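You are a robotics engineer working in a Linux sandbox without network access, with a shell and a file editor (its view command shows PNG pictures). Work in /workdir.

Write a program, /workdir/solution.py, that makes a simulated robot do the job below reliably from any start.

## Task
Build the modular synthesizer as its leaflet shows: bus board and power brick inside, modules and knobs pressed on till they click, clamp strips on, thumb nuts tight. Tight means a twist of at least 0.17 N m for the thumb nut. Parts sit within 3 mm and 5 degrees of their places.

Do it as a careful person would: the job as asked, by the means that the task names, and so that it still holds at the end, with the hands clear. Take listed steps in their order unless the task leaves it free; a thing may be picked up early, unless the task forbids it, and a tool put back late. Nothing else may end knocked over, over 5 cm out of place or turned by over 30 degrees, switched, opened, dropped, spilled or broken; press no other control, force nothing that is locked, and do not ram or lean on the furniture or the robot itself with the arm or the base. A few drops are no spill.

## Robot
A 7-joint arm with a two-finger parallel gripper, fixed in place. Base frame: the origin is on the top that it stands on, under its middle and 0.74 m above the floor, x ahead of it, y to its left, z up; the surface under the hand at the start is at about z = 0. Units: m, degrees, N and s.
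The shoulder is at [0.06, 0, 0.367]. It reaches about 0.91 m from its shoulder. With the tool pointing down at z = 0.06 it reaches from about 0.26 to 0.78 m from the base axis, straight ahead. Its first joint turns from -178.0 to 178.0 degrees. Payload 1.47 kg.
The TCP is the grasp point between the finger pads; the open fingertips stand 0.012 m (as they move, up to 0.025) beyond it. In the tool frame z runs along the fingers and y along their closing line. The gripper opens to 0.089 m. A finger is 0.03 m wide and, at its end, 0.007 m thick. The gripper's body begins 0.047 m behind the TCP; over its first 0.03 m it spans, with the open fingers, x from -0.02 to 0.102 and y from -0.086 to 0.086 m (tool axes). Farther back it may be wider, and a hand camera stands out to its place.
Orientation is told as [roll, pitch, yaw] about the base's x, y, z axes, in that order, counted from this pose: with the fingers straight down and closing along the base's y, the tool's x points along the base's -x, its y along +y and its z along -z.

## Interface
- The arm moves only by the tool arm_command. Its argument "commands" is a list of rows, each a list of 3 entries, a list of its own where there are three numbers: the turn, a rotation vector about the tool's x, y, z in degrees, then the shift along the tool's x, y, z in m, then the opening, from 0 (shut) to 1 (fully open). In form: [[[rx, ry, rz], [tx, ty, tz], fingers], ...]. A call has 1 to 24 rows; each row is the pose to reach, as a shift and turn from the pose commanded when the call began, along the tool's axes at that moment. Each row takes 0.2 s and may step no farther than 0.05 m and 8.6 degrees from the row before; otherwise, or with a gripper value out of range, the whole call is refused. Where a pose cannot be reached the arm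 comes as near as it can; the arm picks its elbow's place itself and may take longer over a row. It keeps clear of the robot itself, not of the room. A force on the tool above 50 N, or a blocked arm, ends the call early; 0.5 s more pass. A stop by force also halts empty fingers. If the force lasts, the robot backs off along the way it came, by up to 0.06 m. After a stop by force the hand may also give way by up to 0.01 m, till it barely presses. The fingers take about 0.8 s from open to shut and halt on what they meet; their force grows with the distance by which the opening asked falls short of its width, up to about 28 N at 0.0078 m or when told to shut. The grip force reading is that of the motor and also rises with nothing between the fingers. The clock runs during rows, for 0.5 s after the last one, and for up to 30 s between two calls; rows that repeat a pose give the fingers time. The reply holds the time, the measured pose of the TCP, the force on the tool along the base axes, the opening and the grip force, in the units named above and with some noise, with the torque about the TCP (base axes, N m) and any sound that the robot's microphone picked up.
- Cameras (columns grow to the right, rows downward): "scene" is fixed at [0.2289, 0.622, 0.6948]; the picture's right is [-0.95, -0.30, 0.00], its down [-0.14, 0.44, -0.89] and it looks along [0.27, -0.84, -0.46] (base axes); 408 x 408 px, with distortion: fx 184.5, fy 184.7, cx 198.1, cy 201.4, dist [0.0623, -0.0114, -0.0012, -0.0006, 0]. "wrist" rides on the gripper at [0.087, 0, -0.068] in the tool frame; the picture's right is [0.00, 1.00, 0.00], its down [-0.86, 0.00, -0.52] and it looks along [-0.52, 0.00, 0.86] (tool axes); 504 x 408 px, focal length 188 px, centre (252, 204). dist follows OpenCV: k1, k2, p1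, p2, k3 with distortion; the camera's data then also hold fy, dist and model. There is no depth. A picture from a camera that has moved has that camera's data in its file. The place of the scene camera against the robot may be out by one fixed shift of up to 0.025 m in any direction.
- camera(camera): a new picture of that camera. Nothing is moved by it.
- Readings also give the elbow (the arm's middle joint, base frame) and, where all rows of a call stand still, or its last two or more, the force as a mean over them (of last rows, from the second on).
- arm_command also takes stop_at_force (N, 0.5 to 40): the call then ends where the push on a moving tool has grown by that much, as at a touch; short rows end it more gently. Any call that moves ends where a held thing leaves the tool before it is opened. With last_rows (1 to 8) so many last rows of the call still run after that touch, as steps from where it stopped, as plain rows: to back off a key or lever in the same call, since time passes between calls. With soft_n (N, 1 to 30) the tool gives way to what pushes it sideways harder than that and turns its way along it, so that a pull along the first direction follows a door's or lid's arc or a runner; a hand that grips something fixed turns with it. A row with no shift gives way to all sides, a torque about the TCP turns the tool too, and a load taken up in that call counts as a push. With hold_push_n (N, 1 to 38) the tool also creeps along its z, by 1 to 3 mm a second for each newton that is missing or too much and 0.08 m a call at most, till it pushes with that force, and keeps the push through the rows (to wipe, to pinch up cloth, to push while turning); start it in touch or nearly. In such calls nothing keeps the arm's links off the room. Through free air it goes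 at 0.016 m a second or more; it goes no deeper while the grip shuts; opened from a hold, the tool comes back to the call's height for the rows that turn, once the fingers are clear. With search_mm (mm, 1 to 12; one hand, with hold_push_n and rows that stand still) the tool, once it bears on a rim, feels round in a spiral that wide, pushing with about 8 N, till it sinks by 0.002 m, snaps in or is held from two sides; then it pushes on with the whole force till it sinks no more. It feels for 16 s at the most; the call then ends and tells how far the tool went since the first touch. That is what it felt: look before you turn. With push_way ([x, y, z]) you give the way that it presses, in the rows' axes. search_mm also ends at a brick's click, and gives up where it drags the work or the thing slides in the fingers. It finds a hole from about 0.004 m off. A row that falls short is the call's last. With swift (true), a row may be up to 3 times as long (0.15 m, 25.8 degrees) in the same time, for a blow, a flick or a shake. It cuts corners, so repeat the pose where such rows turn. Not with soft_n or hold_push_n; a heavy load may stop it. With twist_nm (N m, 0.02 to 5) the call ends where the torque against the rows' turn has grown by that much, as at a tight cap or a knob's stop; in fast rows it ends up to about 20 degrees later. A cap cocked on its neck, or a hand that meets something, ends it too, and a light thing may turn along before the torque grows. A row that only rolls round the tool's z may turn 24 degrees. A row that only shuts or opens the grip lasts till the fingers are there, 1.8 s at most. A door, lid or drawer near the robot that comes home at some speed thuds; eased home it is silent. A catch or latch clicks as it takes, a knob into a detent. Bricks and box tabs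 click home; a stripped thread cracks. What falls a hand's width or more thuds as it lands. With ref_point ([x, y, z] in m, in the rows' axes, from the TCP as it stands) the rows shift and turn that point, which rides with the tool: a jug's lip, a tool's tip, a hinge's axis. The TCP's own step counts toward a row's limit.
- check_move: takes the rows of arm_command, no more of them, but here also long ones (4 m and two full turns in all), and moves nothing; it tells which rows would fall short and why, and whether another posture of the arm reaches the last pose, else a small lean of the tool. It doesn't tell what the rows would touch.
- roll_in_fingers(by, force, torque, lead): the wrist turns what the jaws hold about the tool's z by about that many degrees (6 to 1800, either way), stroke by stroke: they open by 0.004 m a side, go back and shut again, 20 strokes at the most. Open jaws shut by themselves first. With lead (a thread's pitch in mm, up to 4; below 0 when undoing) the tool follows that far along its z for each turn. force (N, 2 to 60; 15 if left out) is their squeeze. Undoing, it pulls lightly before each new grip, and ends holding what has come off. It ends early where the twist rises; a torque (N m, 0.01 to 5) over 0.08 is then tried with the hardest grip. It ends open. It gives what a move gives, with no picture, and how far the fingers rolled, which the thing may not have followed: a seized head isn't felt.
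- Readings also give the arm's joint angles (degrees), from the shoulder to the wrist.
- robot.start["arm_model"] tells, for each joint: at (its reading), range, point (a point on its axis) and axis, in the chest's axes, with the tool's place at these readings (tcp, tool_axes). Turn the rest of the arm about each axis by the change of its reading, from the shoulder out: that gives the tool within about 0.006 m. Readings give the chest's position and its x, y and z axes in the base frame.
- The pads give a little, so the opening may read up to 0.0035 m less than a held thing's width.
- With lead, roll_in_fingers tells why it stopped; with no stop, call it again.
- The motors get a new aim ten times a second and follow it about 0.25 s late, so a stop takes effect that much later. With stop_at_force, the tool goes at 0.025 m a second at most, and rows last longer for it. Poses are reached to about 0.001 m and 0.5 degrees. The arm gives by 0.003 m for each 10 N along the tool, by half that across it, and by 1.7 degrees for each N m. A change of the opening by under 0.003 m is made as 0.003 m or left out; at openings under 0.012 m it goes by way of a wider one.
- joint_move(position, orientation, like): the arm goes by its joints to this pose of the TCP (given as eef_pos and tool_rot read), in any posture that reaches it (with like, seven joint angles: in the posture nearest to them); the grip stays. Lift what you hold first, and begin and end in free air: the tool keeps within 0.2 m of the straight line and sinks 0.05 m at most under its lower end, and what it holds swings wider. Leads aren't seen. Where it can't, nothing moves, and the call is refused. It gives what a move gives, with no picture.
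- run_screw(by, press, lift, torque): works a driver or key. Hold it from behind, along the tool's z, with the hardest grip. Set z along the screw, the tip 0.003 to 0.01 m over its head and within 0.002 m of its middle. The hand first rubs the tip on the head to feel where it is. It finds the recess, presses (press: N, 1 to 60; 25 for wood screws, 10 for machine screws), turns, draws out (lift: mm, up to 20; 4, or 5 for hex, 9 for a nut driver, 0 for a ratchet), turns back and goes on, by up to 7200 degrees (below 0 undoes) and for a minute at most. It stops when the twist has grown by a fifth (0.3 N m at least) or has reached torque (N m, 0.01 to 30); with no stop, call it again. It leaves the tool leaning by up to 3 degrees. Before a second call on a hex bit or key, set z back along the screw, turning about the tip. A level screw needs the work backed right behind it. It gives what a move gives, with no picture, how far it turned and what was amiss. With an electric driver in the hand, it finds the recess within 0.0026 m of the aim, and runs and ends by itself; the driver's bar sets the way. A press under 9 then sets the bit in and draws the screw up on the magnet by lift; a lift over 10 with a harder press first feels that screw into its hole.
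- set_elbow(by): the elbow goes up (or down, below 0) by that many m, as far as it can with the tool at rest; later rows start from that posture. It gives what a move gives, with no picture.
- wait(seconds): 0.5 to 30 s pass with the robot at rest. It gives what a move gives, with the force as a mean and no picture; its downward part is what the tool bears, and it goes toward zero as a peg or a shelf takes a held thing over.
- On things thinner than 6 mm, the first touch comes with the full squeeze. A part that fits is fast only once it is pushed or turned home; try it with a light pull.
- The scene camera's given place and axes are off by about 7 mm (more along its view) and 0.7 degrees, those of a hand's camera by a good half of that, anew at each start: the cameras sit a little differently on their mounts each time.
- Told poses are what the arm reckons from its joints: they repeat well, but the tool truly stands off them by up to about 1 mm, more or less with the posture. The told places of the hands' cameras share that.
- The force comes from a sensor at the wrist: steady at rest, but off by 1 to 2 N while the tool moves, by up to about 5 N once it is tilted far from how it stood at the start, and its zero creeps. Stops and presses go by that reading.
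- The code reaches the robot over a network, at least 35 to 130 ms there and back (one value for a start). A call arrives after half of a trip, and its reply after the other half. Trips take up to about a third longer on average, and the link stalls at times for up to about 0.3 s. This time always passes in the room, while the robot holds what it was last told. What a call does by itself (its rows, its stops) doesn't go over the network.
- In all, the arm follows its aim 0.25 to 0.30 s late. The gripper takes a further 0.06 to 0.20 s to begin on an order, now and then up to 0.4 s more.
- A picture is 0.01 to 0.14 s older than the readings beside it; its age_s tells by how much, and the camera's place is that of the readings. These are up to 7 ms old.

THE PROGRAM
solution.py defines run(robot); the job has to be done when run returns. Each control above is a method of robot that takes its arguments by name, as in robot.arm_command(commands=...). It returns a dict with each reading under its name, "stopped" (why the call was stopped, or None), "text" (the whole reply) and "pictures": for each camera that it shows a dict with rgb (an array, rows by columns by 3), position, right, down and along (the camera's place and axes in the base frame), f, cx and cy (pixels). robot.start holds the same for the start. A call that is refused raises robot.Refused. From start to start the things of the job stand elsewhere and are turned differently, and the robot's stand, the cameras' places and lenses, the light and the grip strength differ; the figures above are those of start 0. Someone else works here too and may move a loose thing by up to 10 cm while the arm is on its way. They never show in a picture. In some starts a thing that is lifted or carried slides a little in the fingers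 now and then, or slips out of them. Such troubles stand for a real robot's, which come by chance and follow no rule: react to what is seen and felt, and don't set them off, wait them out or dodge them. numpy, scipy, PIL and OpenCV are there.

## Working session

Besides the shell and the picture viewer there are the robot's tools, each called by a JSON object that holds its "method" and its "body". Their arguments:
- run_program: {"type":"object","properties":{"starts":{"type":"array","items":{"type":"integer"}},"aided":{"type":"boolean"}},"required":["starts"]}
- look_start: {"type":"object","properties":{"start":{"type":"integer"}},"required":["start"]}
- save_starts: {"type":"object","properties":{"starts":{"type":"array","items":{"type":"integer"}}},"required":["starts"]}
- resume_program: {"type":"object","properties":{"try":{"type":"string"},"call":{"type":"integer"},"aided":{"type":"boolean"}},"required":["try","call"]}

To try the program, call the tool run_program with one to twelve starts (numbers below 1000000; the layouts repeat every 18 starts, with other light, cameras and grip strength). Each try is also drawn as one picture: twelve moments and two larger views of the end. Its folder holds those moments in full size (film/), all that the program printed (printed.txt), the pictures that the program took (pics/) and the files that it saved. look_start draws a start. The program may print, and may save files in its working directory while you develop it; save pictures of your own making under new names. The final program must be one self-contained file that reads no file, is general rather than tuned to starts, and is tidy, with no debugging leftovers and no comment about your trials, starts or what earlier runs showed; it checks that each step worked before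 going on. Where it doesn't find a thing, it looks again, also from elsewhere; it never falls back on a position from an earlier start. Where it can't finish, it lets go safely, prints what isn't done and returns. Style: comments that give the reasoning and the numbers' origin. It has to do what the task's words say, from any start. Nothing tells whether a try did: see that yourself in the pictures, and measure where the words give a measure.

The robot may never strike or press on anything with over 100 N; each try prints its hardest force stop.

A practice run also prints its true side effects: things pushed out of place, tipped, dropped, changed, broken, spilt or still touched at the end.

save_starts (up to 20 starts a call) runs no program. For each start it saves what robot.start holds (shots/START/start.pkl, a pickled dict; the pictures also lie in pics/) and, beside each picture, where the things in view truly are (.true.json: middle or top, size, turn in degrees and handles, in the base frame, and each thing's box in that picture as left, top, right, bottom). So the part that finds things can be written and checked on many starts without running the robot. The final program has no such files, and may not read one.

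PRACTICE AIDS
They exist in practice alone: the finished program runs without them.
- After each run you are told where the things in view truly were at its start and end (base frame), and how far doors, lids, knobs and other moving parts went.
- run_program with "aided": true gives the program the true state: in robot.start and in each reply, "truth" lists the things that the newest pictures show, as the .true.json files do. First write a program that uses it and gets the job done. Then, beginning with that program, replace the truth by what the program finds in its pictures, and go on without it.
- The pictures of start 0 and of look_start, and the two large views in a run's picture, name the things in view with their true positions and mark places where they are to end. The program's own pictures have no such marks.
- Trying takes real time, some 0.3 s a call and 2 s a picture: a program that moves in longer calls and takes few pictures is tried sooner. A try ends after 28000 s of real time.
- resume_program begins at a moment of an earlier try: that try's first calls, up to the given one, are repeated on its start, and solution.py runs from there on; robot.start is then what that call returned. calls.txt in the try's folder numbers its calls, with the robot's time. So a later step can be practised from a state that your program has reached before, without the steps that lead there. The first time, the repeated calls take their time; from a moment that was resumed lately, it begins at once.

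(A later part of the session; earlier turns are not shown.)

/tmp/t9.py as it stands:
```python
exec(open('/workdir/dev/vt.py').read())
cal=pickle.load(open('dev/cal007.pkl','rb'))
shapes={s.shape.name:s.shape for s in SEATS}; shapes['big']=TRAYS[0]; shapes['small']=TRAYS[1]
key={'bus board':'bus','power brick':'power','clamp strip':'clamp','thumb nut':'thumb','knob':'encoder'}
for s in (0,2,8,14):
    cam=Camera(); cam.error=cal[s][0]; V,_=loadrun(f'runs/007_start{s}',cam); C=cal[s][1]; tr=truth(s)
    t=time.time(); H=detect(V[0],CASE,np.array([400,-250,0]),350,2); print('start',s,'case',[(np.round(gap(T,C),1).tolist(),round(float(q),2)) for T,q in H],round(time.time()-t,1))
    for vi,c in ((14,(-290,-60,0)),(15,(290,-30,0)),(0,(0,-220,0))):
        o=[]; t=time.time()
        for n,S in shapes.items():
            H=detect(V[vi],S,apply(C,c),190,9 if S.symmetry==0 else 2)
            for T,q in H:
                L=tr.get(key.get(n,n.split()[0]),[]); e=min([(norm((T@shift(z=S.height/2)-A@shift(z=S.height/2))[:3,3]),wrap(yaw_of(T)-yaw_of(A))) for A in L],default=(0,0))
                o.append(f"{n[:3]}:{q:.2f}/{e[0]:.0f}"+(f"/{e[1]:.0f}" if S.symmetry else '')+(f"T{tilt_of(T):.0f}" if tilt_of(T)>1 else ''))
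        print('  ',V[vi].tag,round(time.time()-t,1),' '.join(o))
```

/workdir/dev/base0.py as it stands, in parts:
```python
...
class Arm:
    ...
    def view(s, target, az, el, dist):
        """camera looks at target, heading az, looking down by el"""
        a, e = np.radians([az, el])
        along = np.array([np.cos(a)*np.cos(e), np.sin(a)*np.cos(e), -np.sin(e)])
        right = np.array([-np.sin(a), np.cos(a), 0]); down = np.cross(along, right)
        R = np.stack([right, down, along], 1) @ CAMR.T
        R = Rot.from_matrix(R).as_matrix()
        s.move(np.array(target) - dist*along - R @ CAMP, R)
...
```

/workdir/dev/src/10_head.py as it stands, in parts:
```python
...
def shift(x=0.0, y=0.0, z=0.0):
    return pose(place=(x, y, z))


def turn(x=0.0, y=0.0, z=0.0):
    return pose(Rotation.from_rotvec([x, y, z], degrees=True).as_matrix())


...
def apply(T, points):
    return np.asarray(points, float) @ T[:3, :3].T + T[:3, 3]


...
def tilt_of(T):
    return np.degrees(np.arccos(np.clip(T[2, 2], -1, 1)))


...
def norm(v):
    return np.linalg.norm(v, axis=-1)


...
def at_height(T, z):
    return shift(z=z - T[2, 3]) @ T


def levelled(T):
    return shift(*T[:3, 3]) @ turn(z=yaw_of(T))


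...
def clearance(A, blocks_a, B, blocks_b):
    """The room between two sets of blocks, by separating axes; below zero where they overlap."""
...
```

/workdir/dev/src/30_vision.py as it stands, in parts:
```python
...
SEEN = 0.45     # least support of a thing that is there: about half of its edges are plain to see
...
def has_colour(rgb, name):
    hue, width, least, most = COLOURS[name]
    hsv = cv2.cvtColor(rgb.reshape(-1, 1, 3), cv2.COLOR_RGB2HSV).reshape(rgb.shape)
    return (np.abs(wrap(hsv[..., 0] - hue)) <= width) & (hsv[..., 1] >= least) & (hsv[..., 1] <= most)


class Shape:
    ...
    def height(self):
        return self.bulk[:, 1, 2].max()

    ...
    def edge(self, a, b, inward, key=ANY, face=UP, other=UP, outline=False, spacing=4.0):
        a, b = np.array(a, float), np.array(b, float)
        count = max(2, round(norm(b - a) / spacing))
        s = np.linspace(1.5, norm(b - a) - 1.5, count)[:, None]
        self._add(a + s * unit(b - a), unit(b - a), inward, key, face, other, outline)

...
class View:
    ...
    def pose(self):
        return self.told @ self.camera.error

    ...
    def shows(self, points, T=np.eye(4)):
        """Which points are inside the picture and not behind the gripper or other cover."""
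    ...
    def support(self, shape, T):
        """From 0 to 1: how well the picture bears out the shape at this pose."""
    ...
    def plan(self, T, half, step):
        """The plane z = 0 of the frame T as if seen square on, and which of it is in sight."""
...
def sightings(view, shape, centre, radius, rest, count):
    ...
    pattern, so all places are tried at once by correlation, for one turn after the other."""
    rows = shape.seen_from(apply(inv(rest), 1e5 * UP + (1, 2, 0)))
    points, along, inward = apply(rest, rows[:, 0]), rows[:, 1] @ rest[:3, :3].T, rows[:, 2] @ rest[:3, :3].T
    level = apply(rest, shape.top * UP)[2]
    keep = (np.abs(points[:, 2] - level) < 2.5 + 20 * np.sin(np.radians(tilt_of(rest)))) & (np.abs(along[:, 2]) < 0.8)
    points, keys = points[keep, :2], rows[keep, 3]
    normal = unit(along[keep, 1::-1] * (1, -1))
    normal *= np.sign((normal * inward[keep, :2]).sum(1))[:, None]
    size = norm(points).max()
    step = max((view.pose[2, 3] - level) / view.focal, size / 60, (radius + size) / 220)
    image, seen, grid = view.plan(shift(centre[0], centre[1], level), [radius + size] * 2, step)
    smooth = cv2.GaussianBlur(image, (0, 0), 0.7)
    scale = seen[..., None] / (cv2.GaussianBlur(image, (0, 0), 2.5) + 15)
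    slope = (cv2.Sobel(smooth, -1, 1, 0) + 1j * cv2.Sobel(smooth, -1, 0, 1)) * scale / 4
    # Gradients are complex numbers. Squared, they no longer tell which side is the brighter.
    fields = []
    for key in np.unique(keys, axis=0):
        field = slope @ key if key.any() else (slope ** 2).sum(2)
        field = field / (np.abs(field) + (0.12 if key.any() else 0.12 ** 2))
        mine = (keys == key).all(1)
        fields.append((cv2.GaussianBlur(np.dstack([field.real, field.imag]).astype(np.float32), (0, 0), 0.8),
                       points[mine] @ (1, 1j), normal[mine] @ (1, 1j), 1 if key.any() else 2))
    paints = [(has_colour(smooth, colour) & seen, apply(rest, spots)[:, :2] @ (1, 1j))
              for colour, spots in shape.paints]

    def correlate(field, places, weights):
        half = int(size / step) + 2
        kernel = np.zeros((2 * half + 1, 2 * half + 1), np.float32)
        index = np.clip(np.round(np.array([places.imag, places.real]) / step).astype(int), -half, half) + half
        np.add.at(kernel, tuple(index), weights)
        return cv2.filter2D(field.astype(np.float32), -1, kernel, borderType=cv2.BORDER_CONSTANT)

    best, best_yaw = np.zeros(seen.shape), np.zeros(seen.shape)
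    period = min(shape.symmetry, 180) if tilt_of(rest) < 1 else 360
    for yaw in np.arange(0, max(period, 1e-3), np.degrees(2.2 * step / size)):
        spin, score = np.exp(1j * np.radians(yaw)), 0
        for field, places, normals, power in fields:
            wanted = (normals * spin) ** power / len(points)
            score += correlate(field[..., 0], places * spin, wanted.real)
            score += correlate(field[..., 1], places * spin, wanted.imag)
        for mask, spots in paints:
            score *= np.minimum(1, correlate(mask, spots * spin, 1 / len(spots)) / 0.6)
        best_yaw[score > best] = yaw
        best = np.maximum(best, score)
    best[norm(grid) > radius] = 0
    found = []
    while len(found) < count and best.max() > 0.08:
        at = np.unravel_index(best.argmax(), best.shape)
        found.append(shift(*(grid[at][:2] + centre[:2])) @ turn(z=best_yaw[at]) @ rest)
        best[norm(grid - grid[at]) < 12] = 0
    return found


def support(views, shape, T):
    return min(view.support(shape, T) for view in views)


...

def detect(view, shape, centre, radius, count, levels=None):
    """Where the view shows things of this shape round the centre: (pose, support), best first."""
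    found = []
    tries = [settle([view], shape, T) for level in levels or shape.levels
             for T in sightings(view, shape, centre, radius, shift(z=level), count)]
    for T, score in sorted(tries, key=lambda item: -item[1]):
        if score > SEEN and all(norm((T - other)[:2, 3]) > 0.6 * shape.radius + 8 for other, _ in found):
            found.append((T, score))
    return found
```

View /workdir/v/a.png

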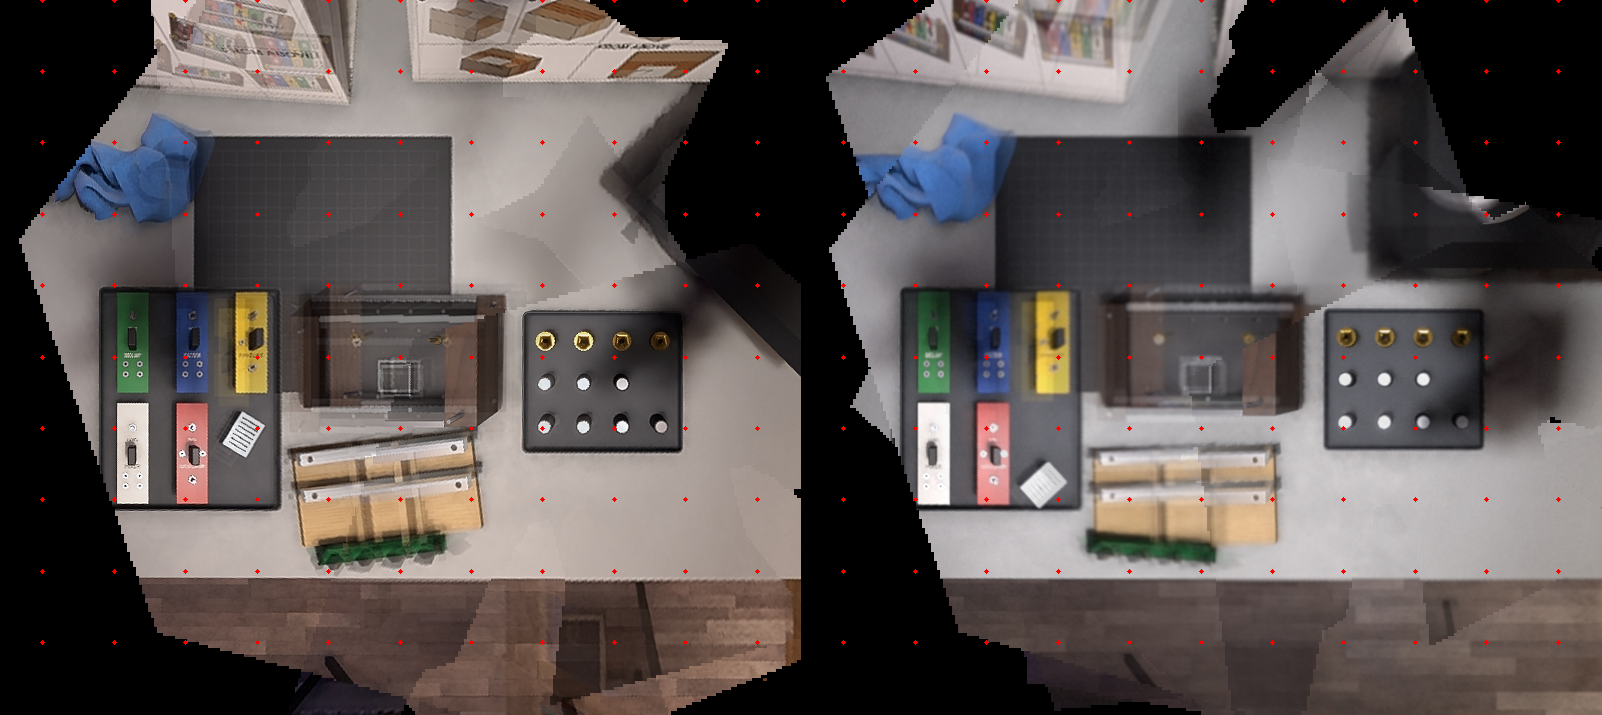

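```bash
cd /workdir; python3 - <<'E'
p='/workdir/dev/src/30_vision.py'; s=open(p).read()
a=s.index('    size = norm(points).max()'); b=s.index('def support(views')
s=s[:a]+'''    size = norm(points).max()
    step = max((view.pose[2, 3] - level) / view.focal, size / 60, radius / 160)
    border, middle = int(size / step) + 2, int(radius / step)
    image, seen, grid = view.plan(shift(centre[0], centre[1], level), [(border + middle) * step] * 2, step)
    smooth = cv2.GaussianBlur(image, (0, 0), 0.7)
    scale = seen[..., None] / (cv2.GaussianBlur(image, (0, 0), 2.5) + 15)
    slope = (cv2.Sobel(smooth, -1, 1, 0) + 1j * cv2.Sobel(smooth, -1, 0, 1)) * scale / 4
    # Gradients are complex numbers. Squared, they no longer tell which side is the brighter.
    # For each colour key there are 16 maps: how clear an edge is at each of 16 bearings.
    kinds, kind = np.unique(keys, axis=0, return_inverse=True)
    power = np.where(keys.any(1), 1, 2)
    maps = []
    for key in kinds:
        field = slope @ key if key.any() else (slope ** 2).sum(2)
        field = field / (np.abs(field) + (0.12 if key.any() else 0.12 ** 2))
        maps += [cv2.GaussianBlur(np.maximum((field * bearing).real, 0).astype(np.float32), (0, 0), 0.8)
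                 for bearing in np.exp(-2j * np.pi * np.arange(16) / 16)]
    paints = [((has_colour(smooth, colour) & seen).astype(np.float32), apply(rest, spots)[:, :2])
              for colour, spots in shape.paints]
    grid = grid[border:-border, border:-border]

    def mean_over(layers, places, spin):
        places = places @ (1, 1j) * spin / step
        total = np.zeros(grid.shape[:2], np.float32)
        for layer, row, column in zip(layers, *np.round([places.imag, places.real]).astype(int) + border):
            total += layer[row:row + len(total), column:column + len(total)]
        return total / len(places)

    best, best_yaw = np.zeros(grid.shape[:2]), np.zeros(grid.shape[:2])
    period = min(shape.symmetry, 180) if tilt_of(rest) < 1 else 360
    for yaw in np.arange(0, max(period, 1e-3), np.degrees(2.2 * step / size)):
        spin = np.exp(1j * np.radians(yaw))
        score = 1.0
        for mask, spots in paints:
            score = score * np.minimum(1, mean_over([mask] * len(spots), spots, spin) / 0.6)
        if np.max(score) > 0.5:
            bearing = np.round(np.angle((normal @ (1, 1j) * spin) ** power) * 8 / np.pi).astype(int) % 16
            score = score * mean_over([maps[k] for k in 16 * kind.ravel() + bearing], points, spin)
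            best_yaw[score > best] = yaw
            best = np.maximum(best, score)
    best[norm(grid) > radius] = 0
    found = []
    while len(found) < count and best.max() > 0.15:
        at = np.unravel_index(best.argmax(), best.shape)
        found.append(shift(*(grid[at][:2] + centre[:2])) @ turn(z=best_yaw[at]) @ rest)
        best[norm(grid - grid[at]) < 0.3 * size + 12] = 0
    return found


'''+s[b:]
s=s.replace("count = max(2, round(norm(b - a) / spacing))","count = np.clip(round(norm(b - a) / spacing), 2, 18)    # or long edges would drown the details")
s=s.replace('''        if score > SEEN and all(norm((T - other)[:2, 3]) > 0.6 * shape.radius + 8 for other, _ in found):
            found.append((T, score))
''','''        whole = view.shows(shape.samples[:, 0], T).mean() > 0.75    # a few edges fit almost anywhere
        if score > SEEN and whole and not any(overlap(shape, T, shape, other) for other, _ in found):
            found.append((T, score))
''')
s=s.replace('''def detect(''','''def overlap(shape_a, A, shape_b, B):
    """Whether two things would fill the same space if they stood at the same height."""
    return clearance(at_height(levelled(A), 0), shape_a.bulk, at_height(levelled(B), 0), shape_b.bulk) < -1.5


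def detect(''')
open(p,'w').write(s)
E
sed -i 's/(0,(0,-220,0))/(1,(0,-220,0))/' /tmp/t9.py; python3 /tmp/t9.py
```

```text
start 0 case [([1.6, 0.0], 0.9)] 0.8
   tray 3.6 pow:0.99/3/-180 pow:0.55/87/-55 red:0.99/1/0 red:0.69/206/-178T9 blu:0.97/1/0 yel:0.99/1/0 gre:0.99/1/0 whi:1.00/2/0 whi:0.62/182/-178T13 cla:0.59/175/-95 cla:0.54/383/-97T8 thu:0.69/410 thu:0.63/434 thu:0.56/415 thu:0.48/412 kno:0.53/359 kno:0.50/453 kno:0.48/505 big:0.88/0/0 sma:0.68/0/0
   small 2.7 whi:0.50/625/90 cla:0.63/245/-8T34 thu:0.89/6 thu:0.77/5 thu:0.73/1 thu:0.58/1 kno:0.99/73 kno:0.98/100 kno:0.98/54 kno:0.98/49 kno:0.98/4 kno:0.97/4 kno:0.97/55 sma:0.90/0/0
   over 2.5 bus:0.57/8/179T38 pow:0.49/226/-152 red:0.53/374/90 whi:0.51/426/-95 cla:0.96/2/0T6 cla:0.96/1/0 cla:0.57/62/-5T11 kno:0.57/190 kno:0.55/215 kno:0.48/370 big:0.67/0/0T15 sma:0.71/0/0T15
start 2 case [([1.3, 0.0], 0.89)] 0.7
   tray 3.7 pow:0.98/4/-0 red:0.99/1/-0 red:0.65/216/8T8 blu:0.96/1/-0 yel:0.98/2/-0 gre:0.97/0/-0 whi:0.99/2/-0 whi:0.58/254/4T6 cla:0.56/196/-92 thu:0.58/417 thu:0.50/409 thu:0.49/414 kno:0.62/342 kno:0.56/355 kno:0.55/468 big:0.93/0/0 sma:0.71/0/0
   small 2.7 whi:0.45/645/97 cla:0.70/252/4T38 thu:0.91/10 thu:0.75/4 thu:0.73/5 thu:0.62/4 kno:0.98/74 kno:0.96/100 kno:0.95/50 kno:0.93/55 kno:0.92/55 kno:0.89/5 kno:0.89/6 sma:0.98/0/0
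   over 2.5 bus:0.52/10/1T28 red:0.47/367/-83T9 gre:0.61/473/-107T17 whi:0.48/440/-92 cla:0.94/2/-0 cla:0.65/18/-0T33 cla:0.53/69/0 kno:0.47/198 big:0.72/0/0T11 sma:0.46/0/0
start 8 case [([0.4, 0.0], 0.95)] 0.7
   tray 3.8 pow:0.99/3/-0 red:0.99/1/-0 blu:0.97/1/-0 yel:0.99/2/-0 gre:0.99/1/-0 whi:1.00/1/-0 whi:0.48/130/-90 cla:0.69/182/-94T34 cla:0.62/392/-91 thu:0.69/396 thu:0.60/412 thu:0.52/419 thu:0.51/402 thu:0.48/427 kno:0.60/446 kno:0.58/438 kno:0.58/344 kno:0.53/356 kno:0.46/396 kno:0.46/499 big:0.85/0/0 sma:0.71/0/0
   small 3.0 red:0.47/447/0 whi:0.55/735/-9T13 whi:0.51/577/174T4 cla:0.55/488/2T20 cla:0.54/161/2 thu:0.90/10 thu:0.90/5 thu:0.89/5 thu:0.79/8 kno:0.99/54 kno:0.99/54 kno:0.99/73 kno:0.98/50 kno:0.98/3 kno:0.98/100 kno:0.97/4 big:0.64/0/0 sma:0.99/0/0
   over 2.6 bus:0.45/2/1 pow:0.50/61/10T10 gre:0.54/510/-65T12 whi:0.58/280/93T8 whi:0.58/362/-91T3 cla:0.95/1/0 cla:0.64/60/-1 kno:0.62/167 kno:0.60/107 kno:0.57/359 kno:0.55/120 kno:0.55/140 kno:0.54/161 kno:0.51/369 big:0.71/0/0T1 sma:0.70/0/0
start 14 case [([0.8, 0.0], 0.82)] 0.7
   tray 3.9 pow:0.70/11/-1 red:0.94/3/0 red:0.56/201/3T12 blu:0.89/2/0 yel:0.91/5/0 gre:0.91/2/0 whi:0.96/4/0 whi:0.59/241/177T10 cla:0.50/180/-91 thu:0.51/414 kno:0.52/360 big:0.91/0/0 sma:0.63/0/0
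   small 2.7 red:0.48/420/180 cla:0.47/478/1T19 thu:0.78/5 thu:0.73/5 thu:0.71/2 thu:0.57/1 kno:0.85/99 kno:0.85/54 kno:0.80/49 kno:0.79/55 kno:0.79/73 kno:0.73/8 kno:0.66/8 sma:0.93/0/0
   over 2.7 whi:0.57/440/-89T19 whi:0.56/353/-90 cla:0.85/1/-0 cla:0.61/65/-3T3 big:0.49/0/0 sma:0.63/0/0T5
```

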